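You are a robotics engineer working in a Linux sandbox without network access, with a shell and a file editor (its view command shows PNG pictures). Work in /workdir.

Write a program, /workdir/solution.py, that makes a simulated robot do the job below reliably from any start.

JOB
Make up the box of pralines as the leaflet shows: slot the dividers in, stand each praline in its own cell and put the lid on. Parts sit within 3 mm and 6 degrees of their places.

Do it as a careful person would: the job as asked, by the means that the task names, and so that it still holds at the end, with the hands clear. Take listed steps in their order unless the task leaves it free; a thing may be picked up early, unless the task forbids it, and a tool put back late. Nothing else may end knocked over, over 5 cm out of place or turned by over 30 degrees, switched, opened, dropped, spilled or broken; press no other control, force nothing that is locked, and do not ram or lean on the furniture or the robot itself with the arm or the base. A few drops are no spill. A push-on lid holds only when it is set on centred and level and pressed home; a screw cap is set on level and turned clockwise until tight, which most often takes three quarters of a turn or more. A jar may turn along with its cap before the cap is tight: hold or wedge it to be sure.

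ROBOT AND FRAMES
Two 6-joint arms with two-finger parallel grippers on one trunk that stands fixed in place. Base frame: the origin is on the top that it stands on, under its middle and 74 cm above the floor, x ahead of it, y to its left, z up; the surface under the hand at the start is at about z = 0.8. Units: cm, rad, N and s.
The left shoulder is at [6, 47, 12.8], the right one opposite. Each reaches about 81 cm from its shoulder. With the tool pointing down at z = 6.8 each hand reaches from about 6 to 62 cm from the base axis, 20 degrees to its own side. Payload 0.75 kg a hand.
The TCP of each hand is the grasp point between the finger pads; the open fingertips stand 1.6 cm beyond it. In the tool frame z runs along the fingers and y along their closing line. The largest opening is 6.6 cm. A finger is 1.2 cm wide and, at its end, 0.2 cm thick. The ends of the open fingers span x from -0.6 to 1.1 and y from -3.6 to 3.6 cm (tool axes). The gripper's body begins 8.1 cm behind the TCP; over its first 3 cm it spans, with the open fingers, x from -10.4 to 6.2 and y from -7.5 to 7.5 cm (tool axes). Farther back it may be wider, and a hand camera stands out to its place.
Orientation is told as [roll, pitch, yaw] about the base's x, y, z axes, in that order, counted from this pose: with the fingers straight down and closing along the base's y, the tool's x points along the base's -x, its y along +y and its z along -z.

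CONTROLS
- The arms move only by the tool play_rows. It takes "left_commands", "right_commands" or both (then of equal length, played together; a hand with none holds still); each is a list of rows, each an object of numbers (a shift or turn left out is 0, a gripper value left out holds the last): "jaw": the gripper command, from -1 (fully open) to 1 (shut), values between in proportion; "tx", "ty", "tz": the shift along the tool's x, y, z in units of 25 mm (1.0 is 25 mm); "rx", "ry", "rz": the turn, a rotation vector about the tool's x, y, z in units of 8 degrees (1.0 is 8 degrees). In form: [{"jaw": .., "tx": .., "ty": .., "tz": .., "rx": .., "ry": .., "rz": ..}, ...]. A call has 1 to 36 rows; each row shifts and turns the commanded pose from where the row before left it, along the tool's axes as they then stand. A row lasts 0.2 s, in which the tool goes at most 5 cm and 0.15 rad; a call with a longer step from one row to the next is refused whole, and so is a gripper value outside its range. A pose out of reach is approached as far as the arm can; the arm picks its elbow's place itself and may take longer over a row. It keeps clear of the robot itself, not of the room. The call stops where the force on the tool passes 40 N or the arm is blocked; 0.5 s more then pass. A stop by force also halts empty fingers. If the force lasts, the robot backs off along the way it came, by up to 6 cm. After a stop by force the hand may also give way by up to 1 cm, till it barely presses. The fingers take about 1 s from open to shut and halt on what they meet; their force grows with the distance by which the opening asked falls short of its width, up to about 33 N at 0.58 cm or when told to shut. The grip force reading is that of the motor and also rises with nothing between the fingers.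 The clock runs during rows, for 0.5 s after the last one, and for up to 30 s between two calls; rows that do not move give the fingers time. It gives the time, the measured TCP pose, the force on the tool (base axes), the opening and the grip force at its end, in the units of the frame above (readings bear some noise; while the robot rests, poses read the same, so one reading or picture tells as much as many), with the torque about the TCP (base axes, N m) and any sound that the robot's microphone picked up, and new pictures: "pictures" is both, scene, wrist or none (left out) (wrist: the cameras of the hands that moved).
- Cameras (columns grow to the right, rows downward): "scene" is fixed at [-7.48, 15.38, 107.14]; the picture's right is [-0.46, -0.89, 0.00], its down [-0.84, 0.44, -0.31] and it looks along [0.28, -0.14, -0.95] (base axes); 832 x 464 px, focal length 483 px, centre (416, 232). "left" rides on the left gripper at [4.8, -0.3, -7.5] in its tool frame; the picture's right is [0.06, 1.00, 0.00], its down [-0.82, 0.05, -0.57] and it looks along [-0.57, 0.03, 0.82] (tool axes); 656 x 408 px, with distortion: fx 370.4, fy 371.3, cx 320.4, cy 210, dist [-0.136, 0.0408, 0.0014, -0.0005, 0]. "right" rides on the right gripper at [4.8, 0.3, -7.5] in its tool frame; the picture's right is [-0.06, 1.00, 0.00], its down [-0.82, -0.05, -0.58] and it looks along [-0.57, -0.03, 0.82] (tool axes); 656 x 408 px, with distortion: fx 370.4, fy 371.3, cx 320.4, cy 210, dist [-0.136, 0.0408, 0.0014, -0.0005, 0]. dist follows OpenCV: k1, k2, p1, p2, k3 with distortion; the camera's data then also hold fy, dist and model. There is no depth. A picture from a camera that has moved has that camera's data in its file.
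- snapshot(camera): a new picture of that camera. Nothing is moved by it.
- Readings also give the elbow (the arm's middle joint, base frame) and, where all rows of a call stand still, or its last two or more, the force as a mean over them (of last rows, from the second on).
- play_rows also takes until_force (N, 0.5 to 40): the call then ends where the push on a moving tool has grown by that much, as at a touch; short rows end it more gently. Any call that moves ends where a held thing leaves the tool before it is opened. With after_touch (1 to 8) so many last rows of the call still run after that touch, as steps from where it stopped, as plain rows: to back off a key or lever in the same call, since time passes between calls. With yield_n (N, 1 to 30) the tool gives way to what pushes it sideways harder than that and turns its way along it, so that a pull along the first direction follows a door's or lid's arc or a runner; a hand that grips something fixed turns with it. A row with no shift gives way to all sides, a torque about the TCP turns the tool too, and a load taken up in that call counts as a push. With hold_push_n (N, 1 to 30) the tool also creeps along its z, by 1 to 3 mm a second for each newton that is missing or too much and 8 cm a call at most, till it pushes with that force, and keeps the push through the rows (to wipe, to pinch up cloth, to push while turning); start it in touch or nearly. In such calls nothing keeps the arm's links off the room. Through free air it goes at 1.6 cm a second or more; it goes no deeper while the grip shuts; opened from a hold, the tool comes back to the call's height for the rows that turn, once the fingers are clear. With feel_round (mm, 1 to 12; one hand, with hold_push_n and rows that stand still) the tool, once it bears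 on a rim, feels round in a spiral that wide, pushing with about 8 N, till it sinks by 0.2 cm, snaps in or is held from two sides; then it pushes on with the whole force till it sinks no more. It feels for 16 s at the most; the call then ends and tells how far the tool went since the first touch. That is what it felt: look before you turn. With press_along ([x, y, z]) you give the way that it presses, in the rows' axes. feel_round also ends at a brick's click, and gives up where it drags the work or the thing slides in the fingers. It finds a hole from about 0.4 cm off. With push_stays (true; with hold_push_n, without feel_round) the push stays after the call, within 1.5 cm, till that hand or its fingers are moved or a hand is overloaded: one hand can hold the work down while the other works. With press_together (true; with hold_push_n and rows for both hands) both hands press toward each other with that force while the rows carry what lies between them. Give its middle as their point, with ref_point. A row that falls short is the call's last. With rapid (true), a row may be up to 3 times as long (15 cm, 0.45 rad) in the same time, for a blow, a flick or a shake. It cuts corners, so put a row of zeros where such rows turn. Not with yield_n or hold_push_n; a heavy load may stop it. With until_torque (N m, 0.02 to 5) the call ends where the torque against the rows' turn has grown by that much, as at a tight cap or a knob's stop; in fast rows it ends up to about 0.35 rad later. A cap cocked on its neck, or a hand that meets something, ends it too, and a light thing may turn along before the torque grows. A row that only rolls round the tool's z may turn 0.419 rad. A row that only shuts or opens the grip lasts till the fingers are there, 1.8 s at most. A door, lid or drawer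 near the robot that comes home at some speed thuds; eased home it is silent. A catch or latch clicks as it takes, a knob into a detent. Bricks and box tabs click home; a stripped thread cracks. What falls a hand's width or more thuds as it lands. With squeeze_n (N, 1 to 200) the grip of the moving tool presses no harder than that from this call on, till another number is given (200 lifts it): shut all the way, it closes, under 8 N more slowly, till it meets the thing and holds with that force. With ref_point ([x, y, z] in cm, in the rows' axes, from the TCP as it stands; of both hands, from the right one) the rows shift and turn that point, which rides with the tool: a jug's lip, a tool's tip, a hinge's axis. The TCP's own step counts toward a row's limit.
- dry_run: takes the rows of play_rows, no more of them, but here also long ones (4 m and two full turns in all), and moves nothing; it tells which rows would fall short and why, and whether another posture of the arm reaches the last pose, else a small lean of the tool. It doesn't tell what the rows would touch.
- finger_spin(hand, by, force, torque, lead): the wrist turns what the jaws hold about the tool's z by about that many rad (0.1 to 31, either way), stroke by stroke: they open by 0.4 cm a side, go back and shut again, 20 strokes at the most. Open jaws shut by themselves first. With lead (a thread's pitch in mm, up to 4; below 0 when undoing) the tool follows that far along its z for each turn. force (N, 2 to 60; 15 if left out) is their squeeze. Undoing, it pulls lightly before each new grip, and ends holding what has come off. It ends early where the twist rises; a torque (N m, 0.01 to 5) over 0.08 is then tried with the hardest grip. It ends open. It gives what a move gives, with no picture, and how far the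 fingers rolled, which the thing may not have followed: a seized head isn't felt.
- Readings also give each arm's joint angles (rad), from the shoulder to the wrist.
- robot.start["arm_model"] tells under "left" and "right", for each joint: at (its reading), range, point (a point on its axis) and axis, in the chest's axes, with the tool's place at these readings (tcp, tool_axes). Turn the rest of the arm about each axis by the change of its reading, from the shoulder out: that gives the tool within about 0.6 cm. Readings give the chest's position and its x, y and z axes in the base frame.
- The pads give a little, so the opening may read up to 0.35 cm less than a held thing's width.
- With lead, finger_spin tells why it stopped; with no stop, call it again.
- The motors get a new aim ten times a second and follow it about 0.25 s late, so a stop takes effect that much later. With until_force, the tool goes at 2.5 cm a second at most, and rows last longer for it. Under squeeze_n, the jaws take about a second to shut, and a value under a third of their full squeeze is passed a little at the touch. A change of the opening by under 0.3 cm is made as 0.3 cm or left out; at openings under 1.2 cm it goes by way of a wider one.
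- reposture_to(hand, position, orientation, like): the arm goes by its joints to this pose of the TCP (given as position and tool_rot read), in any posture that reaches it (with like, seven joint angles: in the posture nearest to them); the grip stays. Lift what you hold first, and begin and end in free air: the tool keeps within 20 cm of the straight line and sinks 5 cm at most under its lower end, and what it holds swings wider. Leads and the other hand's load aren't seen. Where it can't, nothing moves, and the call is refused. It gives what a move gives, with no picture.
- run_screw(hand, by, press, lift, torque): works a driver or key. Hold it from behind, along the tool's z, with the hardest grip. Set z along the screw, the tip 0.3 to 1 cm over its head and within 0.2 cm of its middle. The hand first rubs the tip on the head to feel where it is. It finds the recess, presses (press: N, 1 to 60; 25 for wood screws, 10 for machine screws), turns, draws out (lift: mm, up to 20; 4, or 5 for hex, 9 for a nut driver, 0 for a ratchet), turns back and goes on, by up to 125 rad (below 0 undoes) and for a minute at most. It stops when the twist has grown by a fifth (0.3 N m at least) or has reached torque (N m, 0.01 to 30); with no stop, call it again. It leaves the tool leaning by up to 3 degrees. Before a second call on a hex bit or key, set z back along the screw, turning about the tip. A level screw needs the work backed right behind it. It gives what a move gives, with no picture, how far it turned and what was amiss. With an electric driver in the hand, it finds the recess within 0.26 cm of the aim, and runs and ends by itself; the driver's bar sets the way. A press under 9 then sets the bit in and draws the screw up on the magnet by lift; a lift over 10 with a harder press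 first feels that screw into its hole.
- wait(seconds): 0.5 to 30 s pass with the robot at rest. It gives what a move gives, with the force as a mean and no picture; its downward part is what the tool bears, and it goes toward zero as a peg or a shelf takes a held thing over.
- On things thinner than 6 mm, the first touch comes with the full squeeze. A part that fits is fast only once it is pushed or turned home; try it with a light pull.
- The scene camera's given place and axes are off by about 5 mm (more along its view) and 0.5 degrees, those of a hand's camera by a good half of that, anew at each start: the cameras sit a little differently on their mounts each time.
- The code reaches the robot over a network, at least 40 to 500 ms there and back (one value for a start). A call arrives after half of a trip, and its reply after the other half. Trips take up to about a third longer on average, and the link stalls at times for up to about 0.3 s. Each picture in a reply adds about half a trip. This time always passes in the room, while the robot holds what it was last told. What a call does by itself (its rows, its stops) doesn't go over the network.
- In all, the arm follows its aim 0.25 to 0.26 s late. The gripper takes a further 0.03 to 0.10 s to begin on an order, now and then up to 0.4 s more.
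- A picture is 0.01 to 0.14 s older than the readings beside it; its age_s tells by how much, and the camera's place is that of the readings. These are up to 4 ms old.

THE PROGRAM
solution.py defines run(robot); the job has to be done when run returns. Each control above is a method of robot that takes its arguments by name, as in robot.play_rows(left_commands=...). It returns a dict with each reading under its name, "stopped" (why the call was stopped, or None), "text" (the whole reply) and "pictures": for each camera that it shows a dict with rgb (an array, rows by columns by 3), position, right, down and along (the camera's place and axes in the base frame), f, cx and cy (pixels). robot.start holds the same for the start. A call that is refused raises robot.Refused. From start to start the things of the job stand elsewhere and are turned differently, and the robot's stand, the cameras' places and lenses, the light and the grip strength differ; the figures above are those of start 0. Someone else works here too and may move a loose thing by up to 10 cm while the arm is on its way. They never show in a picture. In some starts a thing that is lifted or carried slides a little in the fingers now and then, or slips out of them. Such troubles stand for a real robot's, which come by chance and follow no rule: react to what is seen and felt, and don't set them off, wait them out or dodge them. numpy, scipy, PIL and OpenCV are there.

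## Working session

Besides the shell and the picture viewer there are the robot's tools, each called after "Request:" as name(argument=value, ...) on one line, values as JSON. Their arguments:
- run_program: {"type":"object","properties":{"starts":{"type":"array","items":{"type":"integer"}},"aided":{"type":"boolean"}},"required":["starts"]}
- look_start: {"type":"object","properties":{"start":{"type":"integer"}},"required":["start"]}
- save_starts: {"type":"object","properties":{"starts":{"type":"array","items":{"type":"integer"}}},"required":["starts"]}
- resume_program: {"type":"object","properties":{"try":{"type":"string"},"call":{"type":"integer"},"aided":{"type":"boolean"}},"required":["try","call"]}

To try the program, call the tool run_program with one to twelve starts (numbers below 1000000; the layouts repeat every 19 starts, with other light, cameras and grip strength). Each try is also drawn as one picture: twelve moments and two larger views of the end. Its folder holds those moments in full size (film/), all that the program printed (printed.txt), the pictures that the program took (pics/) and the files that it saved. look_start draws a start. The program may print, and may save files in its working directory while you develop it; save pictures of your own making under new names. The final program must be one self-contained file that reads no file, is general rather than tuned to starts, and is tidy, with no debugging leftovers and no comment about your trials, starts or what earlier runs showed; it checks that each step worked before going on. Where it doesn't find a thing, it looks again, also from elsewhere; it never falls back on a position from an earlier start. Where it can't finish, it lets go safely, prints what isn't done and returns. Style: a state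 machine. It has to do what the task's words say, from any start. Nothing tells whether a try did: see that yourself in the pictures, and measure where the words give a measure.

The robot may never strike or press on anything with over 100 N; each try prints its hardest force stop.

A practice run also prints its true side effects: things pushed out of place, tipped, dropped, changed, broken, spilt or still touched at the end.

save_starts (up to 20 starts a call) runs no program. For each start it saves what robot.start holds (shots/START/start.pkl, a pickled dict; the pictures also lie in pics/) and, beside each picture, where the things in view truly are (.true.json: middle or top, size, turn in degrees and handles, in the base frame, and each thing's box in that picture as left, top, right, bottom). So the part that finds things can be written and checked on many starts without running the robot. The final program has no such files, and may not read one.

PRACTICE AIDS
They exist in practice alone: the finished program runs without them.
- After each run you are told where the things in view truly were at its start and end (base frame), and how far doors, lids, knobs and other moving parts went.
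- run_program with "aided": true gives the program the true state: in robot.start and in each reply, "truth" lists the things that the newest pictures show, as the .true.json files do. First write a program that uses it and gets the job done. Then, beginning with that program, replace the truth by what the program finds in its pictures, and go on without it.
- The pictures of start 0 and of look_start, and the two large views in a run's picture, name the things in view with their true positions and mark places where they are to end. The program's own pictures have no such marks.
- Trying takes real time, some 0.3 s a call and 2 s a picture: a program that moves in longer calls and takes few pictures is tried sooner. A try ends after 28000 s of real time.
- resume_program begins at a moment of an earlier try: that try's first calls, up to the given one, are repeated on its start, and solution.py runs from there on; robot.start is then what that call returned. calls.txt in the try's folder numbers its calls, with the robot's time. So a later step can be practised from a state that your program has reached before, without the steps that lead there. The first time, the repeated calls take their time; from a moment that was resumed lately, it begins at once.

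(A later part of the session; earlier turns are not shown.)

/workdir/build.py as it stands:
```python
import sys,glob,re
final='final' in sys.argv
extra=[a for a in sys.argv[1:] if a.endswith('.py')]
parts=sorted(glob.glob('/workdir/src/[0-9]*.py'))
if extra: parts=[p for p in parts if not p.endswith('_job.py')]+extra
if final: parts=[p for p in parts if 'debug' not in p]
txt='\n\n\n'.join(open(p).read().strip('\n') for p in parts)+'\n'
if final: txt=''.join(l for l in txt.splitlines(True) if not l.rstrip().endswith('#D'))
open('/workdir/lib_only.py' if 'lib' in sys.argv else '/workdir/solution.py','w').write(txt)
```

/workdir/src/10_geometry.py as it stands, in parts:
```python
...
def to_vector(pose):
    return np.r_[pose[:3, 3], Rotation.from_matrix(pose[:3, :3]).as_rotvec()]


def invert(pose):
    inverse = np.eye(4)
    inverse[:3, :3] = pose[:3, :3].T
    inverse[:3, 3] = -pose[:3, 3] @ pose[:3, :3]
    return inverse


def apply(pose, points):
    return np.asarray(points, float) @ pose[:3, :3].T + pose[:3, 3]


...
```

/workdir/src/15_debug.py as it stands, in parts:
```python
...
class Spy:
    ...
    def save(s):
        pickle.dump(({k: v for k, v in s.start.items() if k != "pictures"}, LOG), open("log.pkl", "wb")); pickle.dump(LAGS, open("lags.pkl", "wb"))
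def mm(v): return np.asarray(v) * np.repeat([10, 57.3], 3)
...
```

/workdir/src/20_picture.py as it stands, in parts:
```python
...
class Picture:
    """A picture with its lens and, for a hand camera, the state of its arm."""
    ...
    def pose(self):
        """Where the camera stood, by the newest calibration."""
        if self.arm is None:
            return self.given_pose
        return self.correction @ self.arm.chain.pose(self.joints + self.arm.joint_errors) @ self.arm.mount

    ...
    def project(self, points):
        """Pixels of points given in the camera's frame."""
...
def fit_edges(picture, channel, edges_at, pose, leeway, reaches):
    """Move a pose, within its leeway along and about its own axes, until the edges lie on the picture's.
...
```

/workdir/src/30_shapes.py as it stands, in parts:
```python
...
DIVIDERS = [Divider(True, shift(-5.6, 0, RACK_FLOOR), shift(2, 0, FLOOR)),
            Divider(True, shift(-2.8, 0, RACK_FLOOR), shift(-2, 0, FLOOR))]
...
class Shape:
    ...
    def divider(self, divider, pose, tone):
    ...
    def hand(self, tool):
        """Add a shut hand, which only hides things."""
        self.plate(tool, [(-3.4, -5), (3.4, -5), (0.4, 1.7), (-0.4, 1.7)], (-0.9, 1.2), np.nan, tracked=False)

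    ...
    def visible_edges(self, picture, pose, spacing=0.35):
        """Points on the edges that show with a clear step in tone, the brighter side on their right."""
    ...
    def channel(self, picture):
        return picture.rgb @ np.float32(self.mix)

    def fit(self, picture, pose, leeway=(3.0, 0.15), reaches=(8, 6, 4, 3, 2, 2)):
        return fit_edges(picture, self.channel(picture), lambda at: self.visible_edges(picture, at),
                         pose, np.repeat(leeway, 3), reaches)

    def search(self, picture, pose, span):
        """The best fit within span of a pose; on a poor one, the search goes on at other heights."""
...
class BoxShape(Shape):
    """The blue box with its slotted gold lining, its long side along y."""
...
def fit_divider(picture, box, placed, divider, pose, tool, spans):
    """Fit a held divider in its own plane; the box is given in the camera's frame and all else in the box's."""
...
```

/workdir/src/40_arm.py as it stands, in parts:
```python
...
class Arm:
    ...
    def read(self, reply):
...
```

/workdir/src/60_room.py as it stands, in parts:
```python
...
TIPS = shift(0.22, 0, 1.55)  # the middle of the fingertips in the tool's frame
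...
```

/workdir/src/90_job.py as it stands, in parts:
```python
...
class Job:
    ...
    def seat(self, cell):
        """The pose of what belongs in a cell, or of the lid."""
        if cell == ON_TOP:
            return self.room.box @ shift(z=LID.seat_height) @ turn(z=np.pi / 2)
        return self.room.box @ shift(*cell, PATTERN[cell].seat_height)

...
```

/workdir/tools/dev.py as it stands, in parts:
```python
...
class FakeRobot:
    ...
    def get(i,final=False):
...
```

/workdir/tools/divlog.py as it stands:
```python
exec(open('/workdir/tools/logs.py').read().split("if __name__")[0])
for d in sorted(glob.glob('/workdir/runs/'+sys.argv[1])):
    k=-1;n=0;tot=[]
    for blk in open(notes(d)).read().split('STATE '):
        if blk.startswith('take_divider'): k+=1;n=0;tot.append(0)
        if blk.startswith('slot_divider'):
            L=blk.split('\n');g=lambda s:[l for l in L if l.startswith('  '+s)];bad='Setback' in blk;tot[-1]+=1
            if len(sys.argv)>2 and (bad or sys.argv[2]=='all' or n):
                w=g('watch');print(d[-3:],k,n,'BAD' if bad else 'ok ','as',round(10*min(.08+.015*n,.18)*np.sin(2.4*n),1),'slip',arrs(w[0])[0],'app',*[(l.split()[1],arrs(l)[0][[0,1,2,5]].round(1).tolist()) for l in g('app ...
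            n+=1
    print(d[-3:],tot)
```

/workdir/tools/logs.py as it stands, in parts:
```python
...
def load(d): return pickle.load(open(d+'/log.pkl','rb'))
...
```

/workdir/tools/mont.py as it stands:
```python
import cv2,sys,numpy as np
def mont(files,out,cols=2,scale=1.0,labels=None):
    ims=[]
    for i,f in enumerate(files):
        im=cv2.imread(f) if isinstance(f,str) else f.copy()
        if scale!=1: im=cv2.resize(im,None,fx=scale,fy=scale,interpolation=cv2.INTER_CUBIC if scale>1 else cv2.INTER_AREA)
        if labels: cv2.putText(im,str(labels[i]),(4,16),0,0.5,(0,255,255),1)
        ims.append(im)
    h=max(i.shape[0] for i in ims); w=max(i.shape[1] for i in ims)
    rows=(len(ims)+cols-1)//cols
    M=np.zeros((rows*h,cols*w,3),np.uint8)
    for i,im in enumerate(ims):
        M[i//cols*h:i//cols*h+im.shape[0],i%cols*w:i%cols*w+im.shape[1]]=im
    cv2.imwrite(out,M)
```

```bash
cd /workdir && cp solution_053.py solution.py; python tools/divlog.py '059*' all | cut -c1-330; grep -n "watch\|Setback\|locate" runs/059_start133017/notes.txt | cut -c1-170 | sed -n 22,70p
```

```text
001 0 0 ok  as 0.0 slip [-0.2  0.3  0.1] app ('3', [0.4, -0.2, 0.8, -0.2]) P2[ 0.3 -0.4  0.7]4 P3[-0.2  1.2 -1.8]-0 P4[ 0.5  0.5 -0.9  0.  -0.2  0. ]12 W0.99[ 0.3  0.2 -0. ] W0.97[ 0.1  0.2 -0.1]
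001 1 0 ok  as 0.0 slip [-0.8  0.6 -0.1] app ('3', [-0.0, -0.2, -1.8, -0.0]) P2[-0.1 -0.4  1.3]5 P3[-0.   1.   0.4]1 P4[ 0.3 -0.2 -0.8 -0.1 -0.1  0.1]11 W0.91[-0.7 -0.  -0.3] W0.83[-0.6 -0.  -0.3]
001 2 0 ok  as 0.0 slip [ 0.2 -0.2 -0.1] app ('4', [0.0, -0.2, -0.5, 0.1]) P2[ 0.4  0.5 -0.3]4 P3[-0.  -0.8 -1.2]-4 P4[-1.6 -0.9 -1.  -0.5  1.3  0.2]6 W0.68[-0.2 -0.2 -0.2] W0.76[-0.1 -0.4 -0.3]
001 3 0 BAD as 0.0 slip [-0.1 -1.   0. ] app ('3', [0.1, 0.6, -1.4, -0.0]) P2[-0.9  0.4  1.2]5 P3[-0.5 -1.3  7.6]4 P4[-1.  -1.3 12.1  0.1  1.1  0.4]4
001 3 1 ok  as 0.6 slip [ 1.  -0.   4.5] app ('1', [0.3, 0.2, 0.2, -0.1]) P2[ 0.1 -1.   1.8]5 P3[2.  1.4 1.1]1 P4[ 0.2  1.1 -0.6  0.2  0.2  0. ]12 W0.61[ 0.2  0.1 -0.4] W0.67[ 0.6  0.2 -0.4]
001 4 0 ok  as 0.0 slip [0.2 0.5 0.1] app ('1', [0.1, -0.5, -1.6, 0.3]) P2[ 0.4  0.3 -1.9]0 P3[-0.1 -2.2 -1.3]-3 P4[-1.1 -2.8 -0.9 -0.7  0.8 -0. ]6 W1.0[-0.5 -0.3  0.1] W1.0[-0.4 -0.3  0.1]
001 [1, 1, 1, 2, 1]
012 0 0 ok  as 0.0 slip [ 0.2  0.4 -0. ] app ('2', [0.4, -0.5, -0.7, 0.1]) P2[-0.7 -0.4 -1.4]1 P3[-0.5  1.2 -0.8]-1 P4[ 0.1  0.4 -0.2  0.3  0.2  0. ]11 W0.99[ 0.4  0.2 -0. ] W0.97[ 0.3  0.2 -0.1]
012 1 0 ok  as 0.0 slip [ 0.2  1.  -0. ] app ('2', [-0.4, -0.2, -0.0, -0.2]) P2[ 0.7 -0.8  0.3]3 P3[-1.   0.9 -0.3]1 P4[ 0.6 -0.9 -0.7 -0.3 -0.2 -0.3]10 W0.93[-0.2  0.3  0. ] W0.92[-0.5  0.3 -0. ]
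012 2 0 ok  as 0.0 slip [ 0.1 -0.  -0.1] app ('2', [-0.2, 0.0, 0.6, 0.1]) P2[-0.2  0.5  0.5]5 P3[ 1.5 -0.9 -0.2]-2 P4[ 0.3 -0.4 -0.6  0.1  0.4  0.2]13 W0.85[ 0.1 -0.2 -0.2] W0.62[0.1 0.1 0.1]
012 3 0 ok  as 0.0 slip [ 0.6  0.4 -0. ] app ('2', [-0.2, -0.7, -0.7, -0.3]) P2[ 0.4  1.1 -1. ]4 P3[ 0.7 -1.1 -0.8]-1 P4[ 0.4 -0.8 -0.6 -0.2  0.1 -0.2]13 W0.73[-0.1 -0.   0.1] W0.61[-0.   0.1  0. ]
012 4 0 ok  as 0.0 slip [ 0.5 -0.2  0.1] app ('2', [-0.5, -0.0, 0.2, 0.1]) P2[ 0.8  1.2 -1.9]1 P3[ 0.3 -0.5 -1.4]-3 P4[-0.4 -0.9 -0.1 -0.1  0.2 -0.1]16 W0.94[-0.1 -0.2  0.1] W0.67[ 0.  -0.1  0.1]
012 [1, 1, 1, 1, 1]
017 0 0 ok  as 0.0 slip [-0.3  0.4  0.2] app ('2', [0.5, -0.4, -1.8, 0.2]) P2[ 0.   0.1 -0.3]4 P3[-0.8  1.4 -0.6]-1 P4[ 1.4 -1.5  0.8 -0.6 -0.4  0.1]9 W0.99[-0.8  1.4 -1. ] W0.93[-0.5  0.2 -0.1]
017 1 0 ok  as 0.0 slip [-0.3  0.9 -0.1] app ('4', [0.3, -0.8, -0.0, 0.1]) P2[-0.5 -0.9 -1.5]4 P3[-1.   1.9 -2. ]-1 P4[ 0.7 -1.4 -0.7 -0.1 -0.3  0.1]10 W0.99[-1.   0.4 -0.1] W0.92[-1.   0.3 -0.1]
017 2 0 BAD as 0.0 slip [ 0.9 -0.9 -0.3] app ('2', [-0.3, -0.7, -0.1, -0.1]) P2[-1.1 -0.8  8.1]2 P3[ 0.5 -1.5  6.9]-1 P4[ 0.3 -1.4 11.4  0.1  0.5 -0.1]-1
017 2 1 ok  as 0.6 slip [ -0.1   0.9 -10.4] app ('4', [0.4, -0.0, 1.3, 0.1]) P2[-0.9 -1.4  1.1]1 P3[ 1.2  1.1 -2.4]-1 P4[ 0.3  0.6 -0.6 -0.3  0.6 -0. ]13 W1.0[ 0.  -0.5 -0.2] W0.74[ 0.  -0.3 -0.1]
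017 3 0 ok  as 0.0 slip [ 0.4 -0.2 -0.2] app ('5', [-1.6, -0.5, -1.2, -0.1]) P2[-0.6  0.3 -0.9]3 P3[-0.3 -1.4 -1. ]-2 P4[-1.  -1.  -0.7 -0.9  0.9  0.1]7 W0.59[-0.1 -0.2 -0.1] W0.56[-0.1 -0.1 -0.1]
017 4 0 ok  as 0.0 slip [ 0.4 -0.8 -0.5] app ('3', [-0.6, 0.1, 0.6, 0.2]) P2[0.3 1.  0.5]5 P3[ 0.3  0.1 -1.9]-1 P4[-0.3  0.5 -0.9 -0.3  0.2  0. ]13 W0.58[ 0. -0. -0.] W0.68[ 0.   0.1 -0.1]
017 [1, 1, 2, 1, 1]
61:  locate box 38 0.91 191 [-1.87  0.04  1.2 ]
62:  locate box 39 0.94 262 [-0.55 -0.17 -0.33]
63:  watch 0.86 121 slip [ 0.91 -0.89 -0.29] at [ 8.3   7.01 91.32  4.4   0.03  0.31]
64:  locate box 40 0.86 190 [-2.41 -0.06  1.79]
69:Setback: the divider did not go into its slots
71:  locate box 41 0.91 119 [-1.44 -0.54  0.9 ]
72:  locate box 42 0.87 242 [-0.74  0.01 -0.18]
73:  watch 0.89 136 slip [ -0.08   0.88 -10.37] at [  1.2   -2.    94.07 -15.06   0.22  -0.01]
74:  locate box 43 0.87 191 [-2.21 -0.26  1.32]
79:  locate box 44 0.65 181 [-0.61 -0.19 -0.05]
80:  watch 1.0 61 slip [-0.53  0.14  0.11] at [-0.    0.03 -0.46 -0.21 -0.    0.  ]
81:  locate box 45 0.65 181 [-0.39 -0.1  -0.15]
82:  watch 0.74 45 slip [-0.06  6.5   0.02] at [-0.    0.02 -0.35 -0.08 -0.    0.  ]
85:  locate rack 46 0.79 53 [-1.44 -0.28 -0.5 ]
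89:  locate box 47 0.9 277 [-1.91 -0.57  0.82]
90:  locate box 48 0.91 284 [ 0.08 -0.84  0.01]
91:  watch 0.99 193 slip [ 0.4  -0.2  -0.22] at [-14.11  12.22  84.65   4.22  -0.26  -0.09]
92:  locate box 49 0.93 237 [-1.89 -0.51  0.93]
97:  locate box 50 0.77 241 [ 0.39 -0.15  0.38]
98:  watch 0.59 61 slip [0.91 0.52 0.77] at [-0.   -0.09 -0.22 -0.12 -0.    0.  ]
99:  locate box 51 0.78 242 [ 0.4  -0.38  0.38]
100:  watch 0.56 75 slip [0.57 0.72 0.66] at [ 0.   -0.07 -0.09 -0.12 -0.   -0.  ]
103:  locate rack 52 0.89 40 [-0.7  -0.33 -0.39]
107:  locate box 53 0.93 295 [-1.32  1.46  0.1 ]
108:  locate box 54 0.91 317 [ 0.61 -0.35  0.23]
109:  watch 0.8 185 slip [ 0.36 -0.76 -0.45] at [-31.28  28.2   95.38   3.69   1.27  -0.32]
110:  locate box 55 0.91 194 [-2.67  0.2   0.04]
115:  locate box 56 0.88 306 [ 0.62 -0.4   0.17]
116:  watch 0.58 87 slip [-0.43  0.86  0.24] at [-0.    0.03 -0.02 -0.03  0.    0.  ]
117:  locate box 57 0.86 298 [ 0.5  -0.45  0.16]
118:  watch 0.68 88 slip [-0.46  8.95  0.22] at [-0.    0.03  0.06 -0.12  0.01  0.  ]
```

```bash
cd /workdir && python build.py lib && cat runs/058_start133017/pics/142_right.json | head -c 900; echo; cat > tools/replay17.py <<'E'
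import sys,json,pickle; sys.path.insert(0,'/workdir')
from lib_only import *
from PIL import Image
st,log=pickle.load(open('/workdir/runs/059_start133017/log.pkl','rb'))
ref=log[44]; print(ref['tag'],ref['extra'].keys())
class A: pass
def pic(f,l):
    d=json.load(open(f+'.json')); d=d.get('camera',d); d['rgb']=np.array(Image.open(f+'.png').convert('RGB'))
    a=A(); a.joints=l['joints']; a.opening=l['opening']; a.mount=l['mount']
    return Picture({**l['data'],'rgb':d['rgb']},a)
box0=ref['extra']['box']; tool=ref['extra']['tool']; div=DIVIDERS[2]
ims=[]
for n in (139,142,158,161,180,182,200,203,221,241,243,259,276,295,312,337,352,367,394,396):
    p=pic(f'/workdir/runs/058_start133017/pics/{n}_right',ref)
    if n==139:
        p0=pic(f'/workdir/runs/058_start133017/pics/131_right',ref); box0=BoxShape(DIVIDERS[:2]).search(p0,box0,1.5).pose
    b=BoxShape(DIVIDERS[:2]).fit(p,box0,(0.15,0.006),(6,4,3,2))
    f=fit_divider(p,b.pose,DIVIDERS[:2],div,div.in_box,tool,())
    o=to_vector(invert(div.in_box)@f.pose)
    print(n,round(b.share,2),b.agreeing,mm(to_vector(invert(box0)@b.pose)),'| div',round(f.share,2),f.agreeing,mm(o)[1:4],'gap',round(o[2]+abs(o[3])*6.2,2))
E
python tools/replay17.py
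```

```text
{"position": [28.31, -34.67, 28.3], "right": [-0.9938, 0.1004, 0.0479], "down": [0.1025, 0.6608, 0.7436], "along": [0.043, 0.7438, -0.667], "f": 370.4, "cx": 320.4, "cy": 210.0, "fy": 371.3, "dist": [-0.136, 0.0408, 0.0014, -0.0005, 0], "model": "radial", "age_s": 0.063}
div2 dict_keys(['box', 'div', 'k', 'tool'])
139 0.61 168 [-0.21  0.49 -0.48  0.13 -0.2  -0.03] | div 0.54 49 [ 0.19 -0.32 -0.24] gap -0.01
142 0.61 169 [-0.53  0.91 -0.79  0.04 -0.2  -0.13] | div 0.23 32 [0.21 0.09 0.09] gap 0.02
158 0.62 171 [-0.66  1.38 -0.64  0.06 -0.21 -0.01] | div 0.33 48 [-0.    0.26 -0.38] gap 0.07
161 0.61 166 [-0.69  1.91 -0.59  0.05 -0.18 -0.03] | div 0.23 32 [0.22 0.27 0.31] gap 0.06
180 0.63 174 [-1.51  1.6   0.11 -0.14  0.57 -0.25] | div 0.45 39 [-0.05 -0.36 -0.36] gap 0.0
182 0.6 166 [-1.62  2.09  0.27 -0.15  0.6  -0.28] | div 0.25 30 [0.11 0.17 0.61] gap 0.08
200 0.63 173 [-4.51  1.28 -0.21 -0.17  0.52 -0.03] | div 0.3 42 [-0.2   0.26  0.24] gap 0.05
203 0.59 162 [-4.41  2.25 -0.09 -0.19  0.55 -0.15] | div 0.24 31 [-0.1   0.22  0.58] gap 0.09
221 0.64 176 [-2.64  0.93 -0.17 -0.09  0.57 -0.22] | div 0.26 37 [0.24 0.51 0.12] gap 0.06
241 0.59 163 [-3.03  0.59 -0.24 -0.15  0.63 -0.3 ] | div 0.54 74 [-0.03  2.28 -0.45] gap 0.28
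243 0.6 167 [-2.78  0.78 -0.27 -0.14  0.6  -0.27] | div 0.24 31 [-0.39  0.24  0.63] gap 0.09
259 0.64 176 [-4.26  1.97 -0.27 -0.14  0.59 -0.43] | div 0.3 31 [0.42 0.7  0.7 ] gap 0.15
276 0.6 178 [-6.29  1.02 -0.99 -0.21  0.49 -0.4 ] | div 0.22 31 [-0.33  0.22  0.36] gap 0.06
295 0.68 188 [-2.43  0.82 -0.57 -0.13  0.63 -0.17] | div 0.24 35 [ 0.32  0.47 -0.17] gap 0.07
312 0.65 176 [-4.47  0.99 -0.84 -0.13  0.66 -0.42] | div 0.26 36 [-0.02  1.67  0.24] gap 0.19
337 0.6 164 [-3.52  1.16 -0.91 -0.19  0.49 -0.1 ] | div 0.28 39 [0.27 1.86 0.5 ] gap 0.24
352 0.62 172 [-3.16  0.69 -0.96 -0.24  0.55 -0.1 ] | div 0.25 35 [-0.01  1.22  0.73] gap 0.2
367 0.63 176 [-2.72  0.86 -0.99 -0.25  0.54  0.06] | div 0.26 36 [0.12 1.58 1.18] gap 0.29
394 0.62 173 [-0.58  0.11 -1.83  0.04 -0.03  0.15] | div 0.38 52 [0.22 2.22 1.9 ] gap 0.43
396 0.6 165 [-1.42  1.3  -1.44  0.05 -0.01  0.01] | div 0.35 36 [ 0.05 -0.28 -0.3 ] gap 0.0
```

```bash
cd /workdir && cat >> tools/replay17.py <<'E'
def show(p,box,tool,k,pose,out,S=6):
    div=DIVIDERS[k]; scene=BoxShape(DIVIDERS[:k]); scene.edges=[]; scene.divider(div,pose,0.8); scene.hand(tool)
    pts,dirs=scene.visible_edges(p,box,0.12); px=p.project(apply(box,pts))
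    c=p.project(apply(box,pose[:3,3]+[0,0,3])).round().astype(int); x0,y0=c[0]-85,c[1]-55
    im=(255*(p.data['rgb']/255.)**0.45).astype(np.uint8)[y0:y0+110,x0:x0+170]
    im=cv2.resize(im,None,fx=S,fy=S,interpolation=cv2.INTER_CUBIC)
    for q in px: cv2.circle(im,tuple(((q-[x0,y0]+0.5)*S).astype(int).tolist()),1,(0,255,255),-1)
    return im
ims=[]
for n in (139,142):
    p=pic(f'/workdir/runs/058_start133017/pics/{n}_right',ref); b=BoxShape(DIVIDERS[:2]).fit(p,box0,(0.15,0.006),(6,4,3,2))
    ims.append(show(p,b.pose,tool,2,div.in_box,None))
Image.fromarray(np.hstack(ims)).save('/workdir/v/d17b.png')
E
python tools/replay17.py >/dev/null; grep -n "HAND\b" -A3 src/*.py | head -40; grep -n "def gap_between_hands" -A8 src/*.py
```

```text
src/40_arm.py:62:        points = apply(pose, HAND)[:, :2] * [1, np.sign(self.shoulder[1])]
src/40_arm.py-63-        return np.linalg.norm(points.clip(0), axis=1).min() - TRUNK_RADIUS
src/40_arm.py-64-
src/40_arm.py-65-    def foot_gap(self, pose):
--
src/60_room.py:6:HAND = np.r_[HAND_BODY, [(0, y, z) for y in (-2, 2) for z in (-2.5, 1.5)]]
src/60_room.py-7-FINGER_END = np.array([(x, y, 1.55 - back) for back in (0, 0.15, 0.3, 0.5, 0.75, 1, 1.5, 2.2, 3)
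src/60_room.py-8-                       for x in (-0.38 - 0.3 * back, 0.22, 0.8 + 0.19 * back) for y in (0, 0.2 + 0.44 * back)])
src/60_room.py-9-TIPS = shift(0.22, 0, 1.55)  # the middle of the fingertips in the tool's frame
--
src/60_room.py:21:    return np.linalg.norm(apply(one, HAND)[:, None] - apply(other, HAND), axis=2).min()
src/60_room.py-22-
src/60_room.py-23-
src/60_room.py-24-def gaps_to_posts(points):
src/60_room.py:20:def gap_between_hands(one, other):
src/60_room.py-21-    return np.linalg.norm(apply(one, HAND)[:, None] - apply(other, HAND), axis=2).min()
src/60_room.py-22-
src/60_room.py-23-
src/60_room.py-24-def gaps_to_posts(points):
src/60_room.py-25-    return (np.linalg.norm(points[:, None, :2] - POSTS[:, :2], axis=2) - POSTS[:, 2]).min(1)
src/60_room.py-26-
src/60_room.py-27-
src/60_room.py-28-def on_map(chart, places):
```

View /workdir/v/d17b.png

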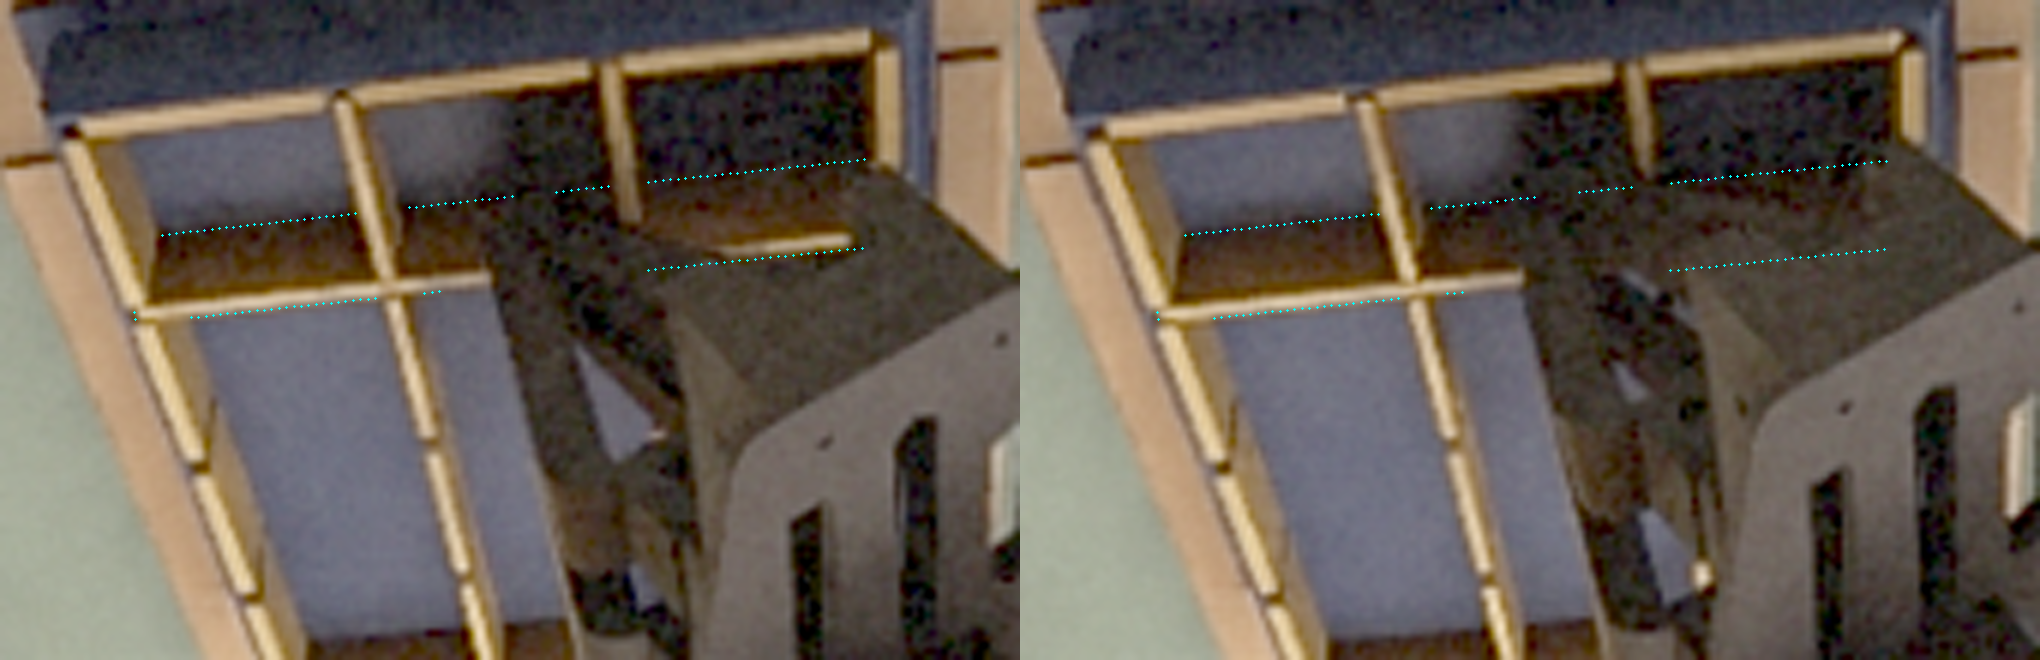

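```bash
cd /workdir && cat tools/dev.py | head -40; grep -n -i "stop\|force" runs/058_start133012/calls.txt | head; ls runs/058_start133012/pics | grep png | sed -n 24,70p | tr '\n' ' '; echo; for d in runs/0[3-5]*; do [ -f $d/log.pkl ] && echo -n "${d#runs/} "; done; df -h /workdir | tail -1
```

```text
import sys,glob,pickle,time,os
sys.path.insert(0,'/workdir/tools')
for _p in sorted(glob.glob('/workdir/src/[0-9]*.py')):
    exec(compile(open(_p).read(),_p,'exec'))
from mont import mont
np.set_printoptions(suppress=True,linewidth=220,precision=2)
class FakeRobot:
    def __init__(s,st): s.start=st
def survey(n):
    st,rk,log=pickle.load(open(f'/workdir/runs/005_start{n}/log.pkl','rb'));rb=FakeRobot(st)
    arms={c:Arm(rb,c) for c in('left','right')};pics=[]
    for l in log:
        a=arms.get(l['cam'])
        if a:a.read(l['read'])
        p=Picture(l['pic'],a);p.tag=l['tag'];p.truth=l['truth'];pics.append(p)
    return st,rk,arms,pics
def bgr(pic,g=.7): return np.ascontiguousarray((255*(np.clip(pic.rgb[...,::-1],0,255)/255.)**g).astype(np.uint8))
def dots(im,uv,col=(0,255,0),s=1,r=1):
    for u in uv: cv2.circle(im,tuple(np.round(((u+.5)*s-.5)*8).astype(int)),int(r*8),col,-1,cv2.LINE_AA,3)
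    return im
def overlay(pic,shape,pose,s=1):
    im=cv2.resize(bgr(pic),None,fx=s,fy=s,interpolation=cv2.INTER_CUBIC)
    P,D=shape.visible_edges(pic,pose,.2)
    return dots(im,pic.project(apply(pose,P)),s=s,r=.8)[::-1,::-1].copy()
def load(run):
    """pictures of a run, lazily"""
    d=glob.glob(f'/workdir/runs/{run}')[0];st,log=pickle.load(open(d+'/log.pkl','rb'));rb=FakeRobot(st)
    files=sorted(glob.glob(d+'/pics/*.png'),key=lambda f:int(os.path.basename(f).split('_')[0]));files=[f for f in files if not os.path.basename(f).startswith('000')]
    import copy
    arms={c:Arm(rb,c) for c in('left','right')}
    def get(i,final=False):
        l=log[i];rgb=cv2.imread(files[i])[...,::-1].copy();assert int(rgb.sum())==l['sum'],(files[i],len(files),len(log))
        a=None
        if l['cam']!='scene':
            a=copy.copy(arms[l['cam']]);m=[x for x in log if x['cam']==l['cam']][-1] if final else l
            a.joints=l['joints'];a.opening=l['opening'];a.joint_errors=m['errors'];a.mount=m['mount']
        p=Picture(dict(l['data'],rgb=rgb),a);p.tag=l['tag'];p.truth=l['truth'];p.extra=l['extra'];p.index=i
        if 'anchor' in l: p.box,p.correction=l['anchor']
        return p
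    return st,log,get
059_right.png 062_right.png 064_right.png 067_right.png 069_right.png 074_left.png 076_left.png 081_left.png 087_left.png 093_left.png 094_right.png 107_right.png 109_right.png 114_left.png 120_left.png 121_right.png 128_right.png 131_right.png 137_left.png 142_left.png 144_right.png 146_left.png 152_right.png 154_right.png 158_left.png 164_left.png 165_right.png 168_left.png 176_left.png 177_right.png 179_left.png 188_right.png 190_right.png 195_left.png 200_left.png 201_right.png 203_left.png 210_right.png 212_right.png 218_left.png 220_left.png 223_left.png 226_left.png 229_left.png 231_left.png 234_left.png 237_left.png 
034_start38001 034_start57000 034_start57001 034_start57003 034_start57004 034_start57005 034_start57006 034_start57011 034_start57017 034_start57018 036_start57002 036_start57007 036_start57008 036_start57009 036_start57010 036_start57011 036_start57012 036_start76000 036_start76001 036_start76017 037_start57008 037_start57009 037_start57013 037_start57014 037_start57015 037_start57016 041_start57013 043_start76005 044_start76005 045_start19006 045_start57009 045_start57017 045_start76005 046_start19006 046_start57017 046_start76001 046_start76005 047_start19006 047_start57017 047_start76001 047_start76005 048_start19006 048_start57017 048_start76005 049_start19006 049_start57009 049_start57017 049_start76005 050_start57009 050_start57017 050_start76001 050_start76005 051_start57009 051_start57017 051_start76001 052_start19004 052_start76005 052_start76017 055_start57002 055_start57016 057_start57002 057_start57016 059_start133001 059_start133012 059_start133017 /dev/vda        252G   11G   71G  13% /
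```

```bash
cd /workdir && sed -n 150,185p runs/058_start133012/calls.txt | tr '\n' ';'; python - <<'E'
import sys; sys.path.insert(0,'tools')
from mont import mont
import cv2, numpy as np
d='runs/058_start133012/pics/'
n=['165_right','168_left','176_left','177_right','179_left','188_right']
mont([(255*(cv2.imread(d+x+'.png')/255.)**.65).astype(np.uint8)[::-1,::-1].copy() for x in n],'v/d12.png',3,1.0,n)
E
cat > tools/seat.py <<'E'
exec(open('/workdir/tools/dev.py').read())
rows=[]
for d in sorted(glob.glob('/workdir/runs/0[3-9]*')):
    if not os.path.exists(d+'/log.pkl'): continue
    try: st,log,get=load(os.path.basename(d))
    except Exception as e: print(d,e); continue
    for i,l in enumerate(log):
        e=l['extra']
        if 'tool' in e and 'k' in e and l['cam']=='right' and l['tag'].startswith('div'):
            tip=(e['tool']@TIPS)[2,3]
            if tip<3.2:
                try: p=get(i)
                except AssertionError: break
                p.arm=None
                rows.append(dict(run=os.path.basename(d),i=i,data=p.data,clear=p.clear.astype(np.uint8),**e,truth=l['truth']))
pickle.dump(rows,open('/workdir/seat.pkl','wb')); print(len(rows))
E
python tools/seat.py
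```

```text
150 340.4 s play_rows;151 343.2 s play_rows;152 345.5 s play_rows;153 345.9 s snapshot;154 348.4 s play_rows;155 348.9 s snapshot;156 351.6 s play_rows;157 353.7 s play_rows;158 360.1 s play_rows;159 360.6 s snapshot;160 363.4 s play_rows;161 364.7 s play_rows;162 366.8 s play_rows;163 373.0 s play_rows;164 373.4 s snapshot;165 374.2 s snapshot;166 377.2 s play_rows;167 377.6 s snapshot;168 380.5 s play_rows;169 383.6 s play_rows;170 386.4 s play_rows;171 389.3 s play_rows;172 391.7 s play_rows;173 392.1 s snapshot;174 394.7 s play_rows;175 395.1 s snapshot;176 397.8 s play_rows;177 405.3 s play_rows;178 407.9 s play_rows;179 413.9 s play_rows;180 414.4 s snapshot;181 419.1 s play_rows;182 419.6 s snapshot;183 426.8 s play_rows;184 427.2 s snapshot;185 431.8 s play_rows;802
```

View /workdir/v/d12.png

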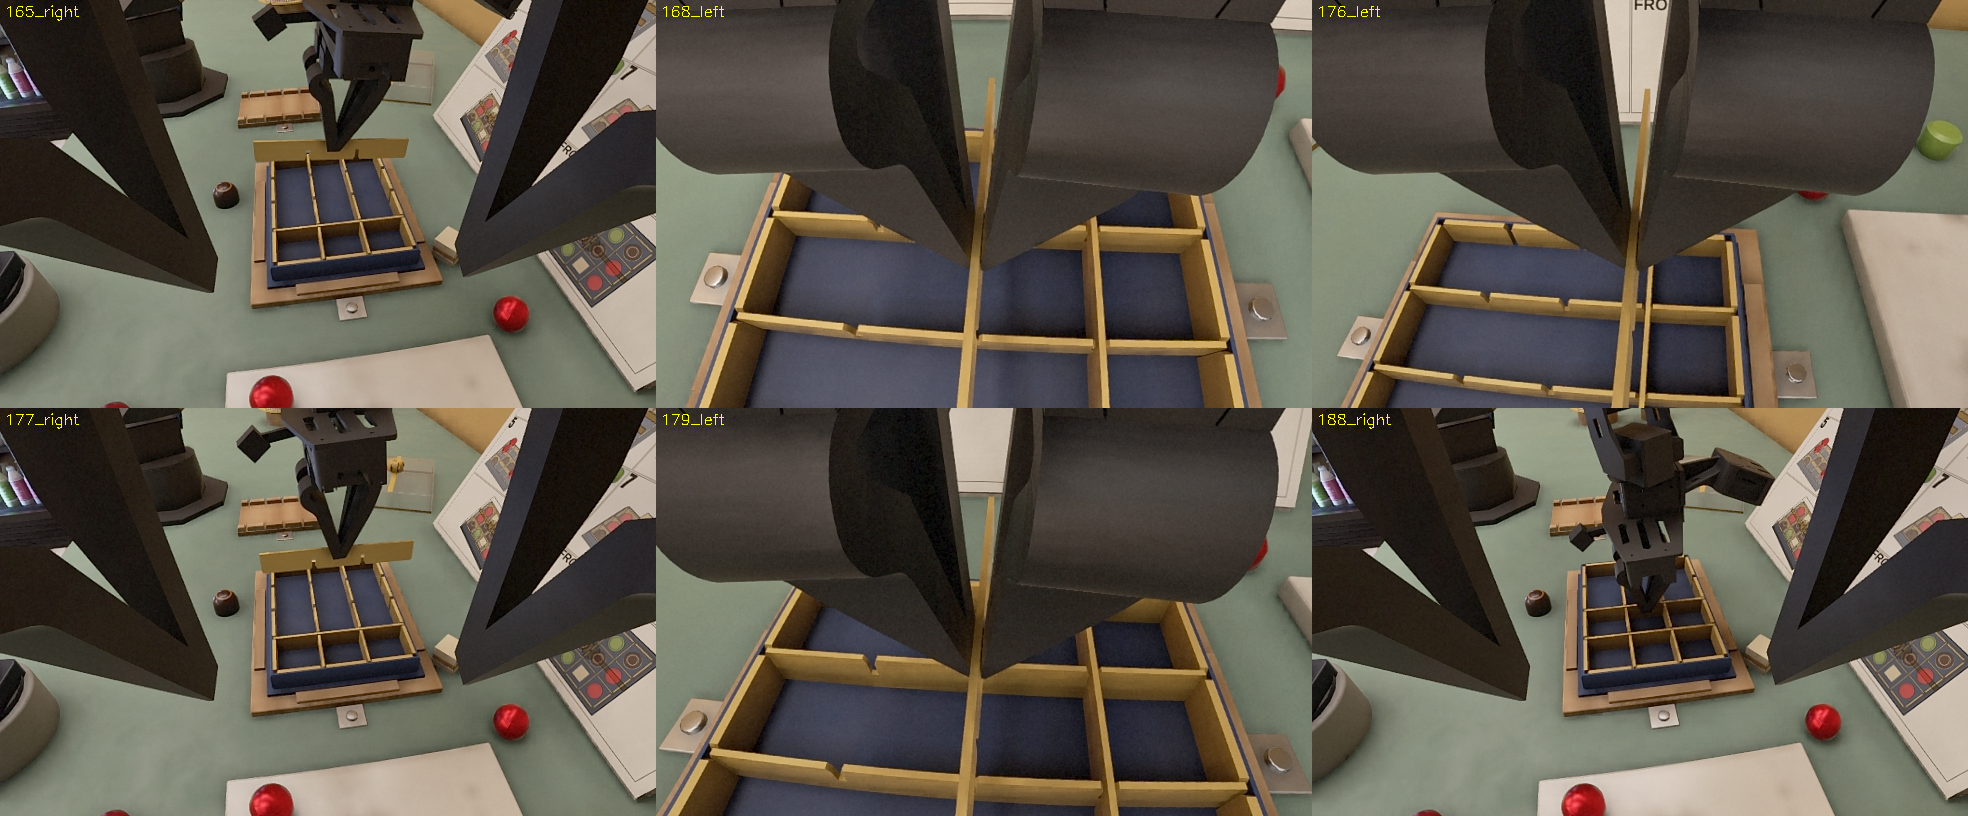

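```bash
cd /workdir && sed -n 60,90p runs/058_start133012/calls.txt | tr '\n' ';'; python - <<'E'
import sys; sys.path.insert(0,'tools')
from mont import mont
import cv2, numpy as np, json
d='runs/058_start133012/pics/'
n=['076_left','081_left','087_left']
print()
for x in n: print(x, json.load(open(d+x+'.json'))['position'])
mont([(255*(cv2.imread(d+x+'.png')/255.)**.65).astype(np.uint8)[::-1,::-1].copy() for x in n],'v/d12.png',3,1.0,n)
E
grep -l "passed its limit" runs/*/printed.txt | head -20; grep -h "passed its limit" runs/*/printed.txt | cut -c1-120 | sort | uniq -c
```

```text
60 143.3 s play_rows;61 146.8 s play_rows;62 147.3 s snapshot;63 150.1 s play_rows;64 151.5 s play_rows;65 153.2 s play_rows;66 155.6 s play_rows;67 156.0 s snapshot;68 158.8 s play_rows;69 160.3 s play_rows;70 162.5 s play_rows;71 166.5 s play_rows;72 166.9 s snapshot;73 167.6 s snapshot;74 170.4 s play_rows;75 173.6 s play_rows;76 176.7 s play_rows;77 179.8 s play_rows;78 183.0 s play_rows;79 186.1 s play_rows;80 188.9 s play_rows;81 191.2 s play_rows;82 192.6 s play_rows;83 193.0 s snapshot;84 195.5 s play_rows;85 195.9 s snapshot;86 198.6 s play_rows;87 200.3 s play_rows;88 204.1 s play_rows;89 204.6 s snapshot;90 207.3 s play_rows;
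076_left [24.25, 48.14, 20.2]
081_left [20.96, 39.23, 12.44]
087_left [21.16, 39.2, 12.78]
runs/007_start2/printed.txt
runs/037_start57015/printed.txt
runs/042_start76005/printed.txt
runs/058_start133012/printed.txt
      1 <run_path>.Setback: the left arm was stopped: stopped in row 5 (left hand): the force on the tool passed its limit at 52
      2 Setback: the left arm was stopped: stopped in row 1 (left hand): the force on the tool passed its limit at 40 N (the rea
      1 the left arm was stopped: stopped in row 24 (left hand): the force on the tool passed its limit at 40 N (the readings ar
```

View /workdir/v/d12.png

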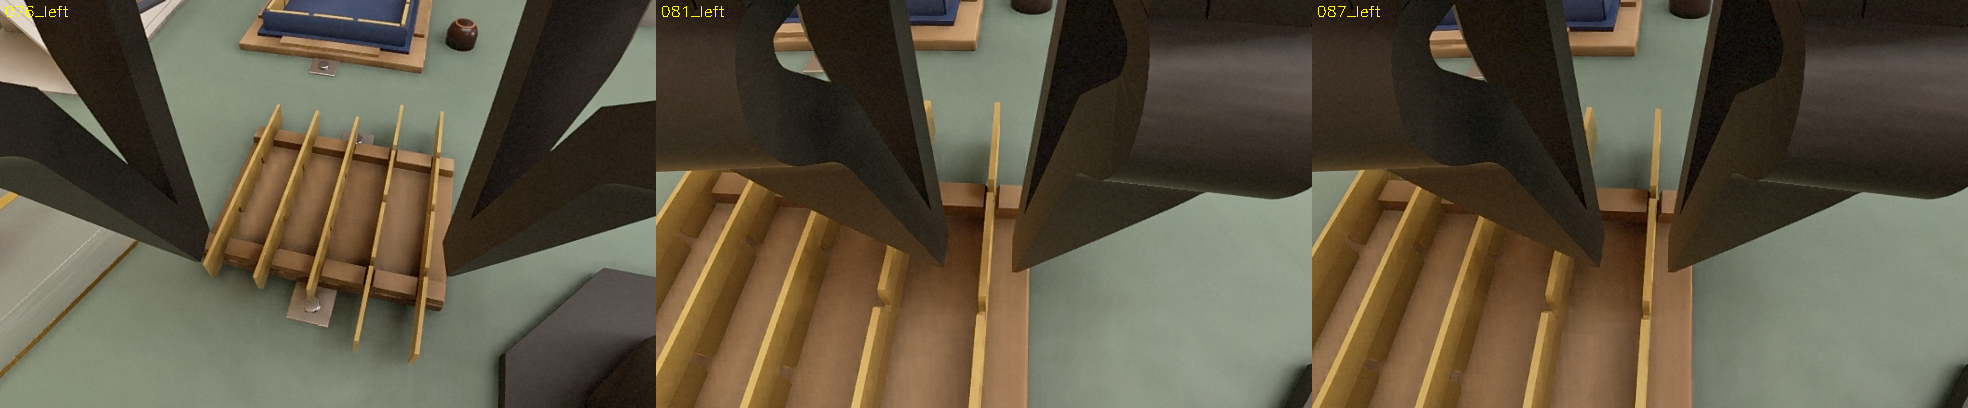

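```bash
cd /workdir && grep -B8 -A8 "passed its limit" runs/037_start57015/printed.txt | cut -c1-150; sed -n 46,60p runs/058_start133012/calls.txt | tr '\n' ';'
cat > tools/seat2.py <<'E'
exec(open('/workdir/tools/dev.py').read())
rows=pickle.load(open('/workdir/seat.pkl','rb'))
def fit_top(picture, box, placed, divider, pose, tool, lowest):
    def edges_at(seen):
        there, scene = invert(box) @ seen, BoxShape(placed)
        scene.edges = []
        scene.divider(divider, there, 0.8)
        scene.hand(tool)
        points, directions = scene.visible_edges(picture, box, 0.12)
        points, directions = apply(invert(there), points), directions @ there[:3, :3]
        keep = points[:,2] > lowest
        return points[keep], directions[keep]
    gold, seen = BoxShape().channel(picture), box @ pose
    fit = fit_edges(picture, gold, edges_at, seen, (0.02, 0.3, 1, 0.2, 0.005, 0.002), (4, 3, 2, 2))
    fit.pose = invert(box) @ fit.pose
    return fit
out=[]
for r in rows:
    p=Picture(r['data']); p.clear=r['clear'].astype(np.float32); k=r['k']; d=DIVIDERS[k]
    res=[]
    for low in (-1,1.7):
        f=fit_top(p,r['box'],DIVIDERS[:k],d,d.in_box,r['tool'],low); o=to_vector(invert(d.in_box)@f.pose)
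        res+= [f.share,f.agreeing,o[2]+abs(o[3])*d.half_length]
    out.append((r['run'],r['i'],k,*res))
pickle.dump(out,open('/workdir/seat2.pkl','wb'))
A=np.array([o[2:] for o in out])
for k in range(5):
    a=A[A[:,0]==k]; print(k,len(a),'share',np.percentile(a[:,1],[0,2,10,50]),'top share',np.percentile(a[:,4],[0,2,10,50]),'n',np.percentile(a[:,5],[0,2,10,50]),'gap',np.percentile(a[:,3],[2,50,90,98]),'top gap',np.percentile(a[:,6],[2,50,90,98]))
for o in out:
    if o[3]<.5 or o[6]<.6 or max(o[5],o[8])>.24: print(*o[:3],np.array(o[3:]))
E
python tools/seat2.py
```

```text
  grip 2.7 5.1 tips 0.93
STATE lift 496 1179.5
STATE put 497 1181.3
  held 156 4.12 2.7 [-0.02  0.08  0.14  0.02  0.02  0.  ]
  locate box 156 0.86 238 [-1.03 -0.56 -0.64]
  approach 2 [ 0.31 -0.32  1.05 -0.25 -0.14  0.11]
  down 0.1 [-0.07  1.12 -0.54] [-1.8, 1.0, 3.1]
STATE release 502 1192.5
Setback: the left arm was stopped: stopped in row 1 (left hand): the force on the tool passed its limit at 40 N (the readings are from after the stop)
STATE release 503 1193.4
STATE choose 505 1197.2
STATE check_cell 505 1197.2
  locate box 157 0.79 274 [-1.15 -0.15 -0.37]
  locate box 158 0.8 264 [ 0.18  0.08 -0.5 ]
  locate box 159 0.87 305 [-1.33 -0.86 -0.41]
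  CELL dark praline (0.0, 2.0) 159 5.22 [-0.49  1.52  1.81 -0.   -0.    0.  ] [5.22 6.22 3.52]
STATE choose 512 1210.5
46 105.1 s play_rows;47 105.6 s snapshot;48 109.1 s play_rows;49 109.6 s snapshot;50 112.6 s play_rows;51 113.0 s snapshot;52 118.0 s play_rows;53 118.5 s snapshot;54 123.4 s play_rows;55 129.9 s play_rows;56 130.4 s snapshot;57 135.1 s play_rows;58 135.5 s snapshot;59 141.5 s play_rows;60 143.3 s play_rows;0 217 share [0.79 0.83 0.92 0.99] top share [0.69 0.79 0.88 0.99] n [45.   49.64 60.   72.  ] gap [-0.01  0.04  0.14  0.66] top gap [-0.    0.08  0.19  0.72]
1 230 share [0.56 0.63 0.74 0.92] top share [0.51 0.56 0.66 0.86] n [38.  41.  45.9 57. ] gap [-0.04  0.05  0.09  0.5 ] top gap [-0.04  0.07  0.13  0.54]
2 125 share [0.38 0.43 0.59 0.87] top share [0.6  0.64 0.76 0.98] n [31.   31.48 45.   63.  ] gap [-0.02  0.01  0.06  0.09] top gap [-0.02  0.01  0.07  0.09]
3 123 share [0.52 0.56 0.59 0.85] top share [0.92 0.94 0.97 1.  ] n [58. 59. 60. 63.] gap [-0.05  0.02  0.07  0.08] top gap [-0.05  0.03  0.07  0.09]
4 107 share [0.43 0.54 0.61 0.91] top share [0.97 0.97 0.97 1.  ] n [60.   60.12 62.   63.  ] gap [-0.02  0.02  0.06  0.1 ] top gap [-0.02  0.03  0.07  0.13]
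034_start38001 30 0 [  1.   179.     0.26   1.    73.     0.29]
034_start38001 55 4 [ 0.43 64.    0.01  0.98 63.    0.01]
034_start38001 56 4 [ 0.49 65.    0.03  0.97 62.    0.03]
034_start57000 50 3 [  0.95 134.     0.53   0.98  64.     0.55]
034_start57006 32 0 [  1.   176.     0.4    1.    71.     0.44]
034_start57017 45 2 [  0.83 105.     0.41   0.94  51.     0.42]
036_start76001 30 0 [  1.   188.     0.38   0.99  75.     0.41]
036_start76017 32 0 [  1.   198.     0.39   0.99  74.     0.4 ]
036_start76017 37 1 [  0.99 192.     0.39   0.99  66.     0.42]
037_start57013 35 1 [  0.89 157.     0.52   0.9   60.     0.53]
045_start19006 56 0 [  1.   201.     0.42   0.99  75.     0.46]
045_start76005 94 2 [ 0.38 40.    0.04  0.6  32.    0.04]
045_start76005 99 2 [ 0.42 39.    0.05  0.6  31.    0.05]
046_start19006 99 1 [  0.74 156.     0.03   0.57  49.     0.11]
046_start57017 88 0 [  0.97 186.     0.56   0.99  73.     0.63]
047_start76001 60 0 [  1.   193.     0.27   0.99  78.     0.28]
048_start19006 98 1 [ 0.67 69.   -0.    0.57 41.    0.02]
048_start57017 60 0 [  0.92 173.     0.37   0.99  72.     0.42]
049_start57009 69 1 [  0.67 103.     0.09   0.57  42.     0.1 ]
049_start57009 72 1 [ 0.67 66.    0.01  0.57 41.    0.01]
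049_start57009 75 1 [  0.72 126.     0.07   0.54  41.     0.09]
049_start57009 78 1 [  0.73 123.     0.06   0.58  42.     0.13]
049_start57009 81 1 [  0.67 104.     0.07   0.53  40.     0.1 ]
049_start57009 82 1 [ 0.68 78.    0.1   0.55 38.    0.12]
049_start57017 42 0 [  0.99 190.     0.24   0.99  66.     0.29]
049_start57017 51 0 [  0.99 194.     0.21   0.99  67.     0.27]
049_start76005 30 0 [  0.97 190.     0.76   0.99  71.     0.8 ]
049_start76005 41 0 [  0.97 199.     0.64   0.99  74.     0.71]
049_start76005 44 0 [  0.98 196.     0.36   0.99  74.     0.41]
049_start76005 67 1 [  0.98 182.     0.51   0.98  60.     0.55]
049_start76005 79 1 [  0.98 181.     0.63   0.98  59.     0.67]
049_start76005 82 1 [  0.97 184.     0.43   0.98  61.     0.47]
050_start57009 83 1 [  0.69 100.     0.05   0.51  40.     0.07]
050_start57009 88 1 [ 0.66 95.    0.01  0.6  49.    0.09]
050_start57009 91 1 [  0.72 117.     0.03   0.59  49.     0.06]
050_start57009 92 1 [  0.6  111.     0.05   0.58  46.     0.08]
050_start57009 159 4 [  0.91 138.     0.39   0.98  65.     0.41]
050_start57017 50 0 [  0.98 205.     0.66   0.99  76.     0.73]
050_start57017 59 0 [  0.98 207.     0.81   0.99  77.     0.9 ]
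050_start57017 81 1 [  0.98 191.     0.54   0.97  63.     0.58]
050_start57017 84 1 [  1.   193.     0.49   0.98  63.     0.55]
050_start76001 33 0 [  0.99 186.     0.27   0.99  75.     0.29]
050_start76001 85 1 [ 0.57 51.   -0.07  0.55 46.   -0.07]
050_start76001 88 1 [ 0.59 53.   -0.05  0.57 48.   -0.05]
050_start76001 91 1 [ 0.61 56.   -0.03  0.57 49.   -0.03]
050_start76001 92 1 [ 0.56 50.   -0.02  0.59 48.   -0.02]
050_start76005 30 0 [  0.98 195.     0.76   0.99  70.     0.83]
050_start76005 104 2 [ 0.43 55.    0.04  0.9  45.    0.04]
050_start76005 112 2 [ 0.42 52.    0.06  0.92 47.    0.06]
050_start76005 120 2 [ 0.5  55.    0.05  0.67 35.    0.05]
051_start57017 127 1 [  0.98 186.     0.32   0.97  59.     0.36]
051_start57017 132 1 [  0.99 192.     0.66   0.97  62.     0.72]
052_start76005 41 0 [  0.98 197.     0.84   0.99  72.     0.9 ]
052_start76005 49 1 [  0.98 189.     0.42   0.98  62.     0.47]
052_start76005 90 2 [ 0.49 49.    0.05  0.67 36.    0.05]
059_start133017 30 0 [  0.99 197.     0.28   0.97  68.     0.3 ]
```

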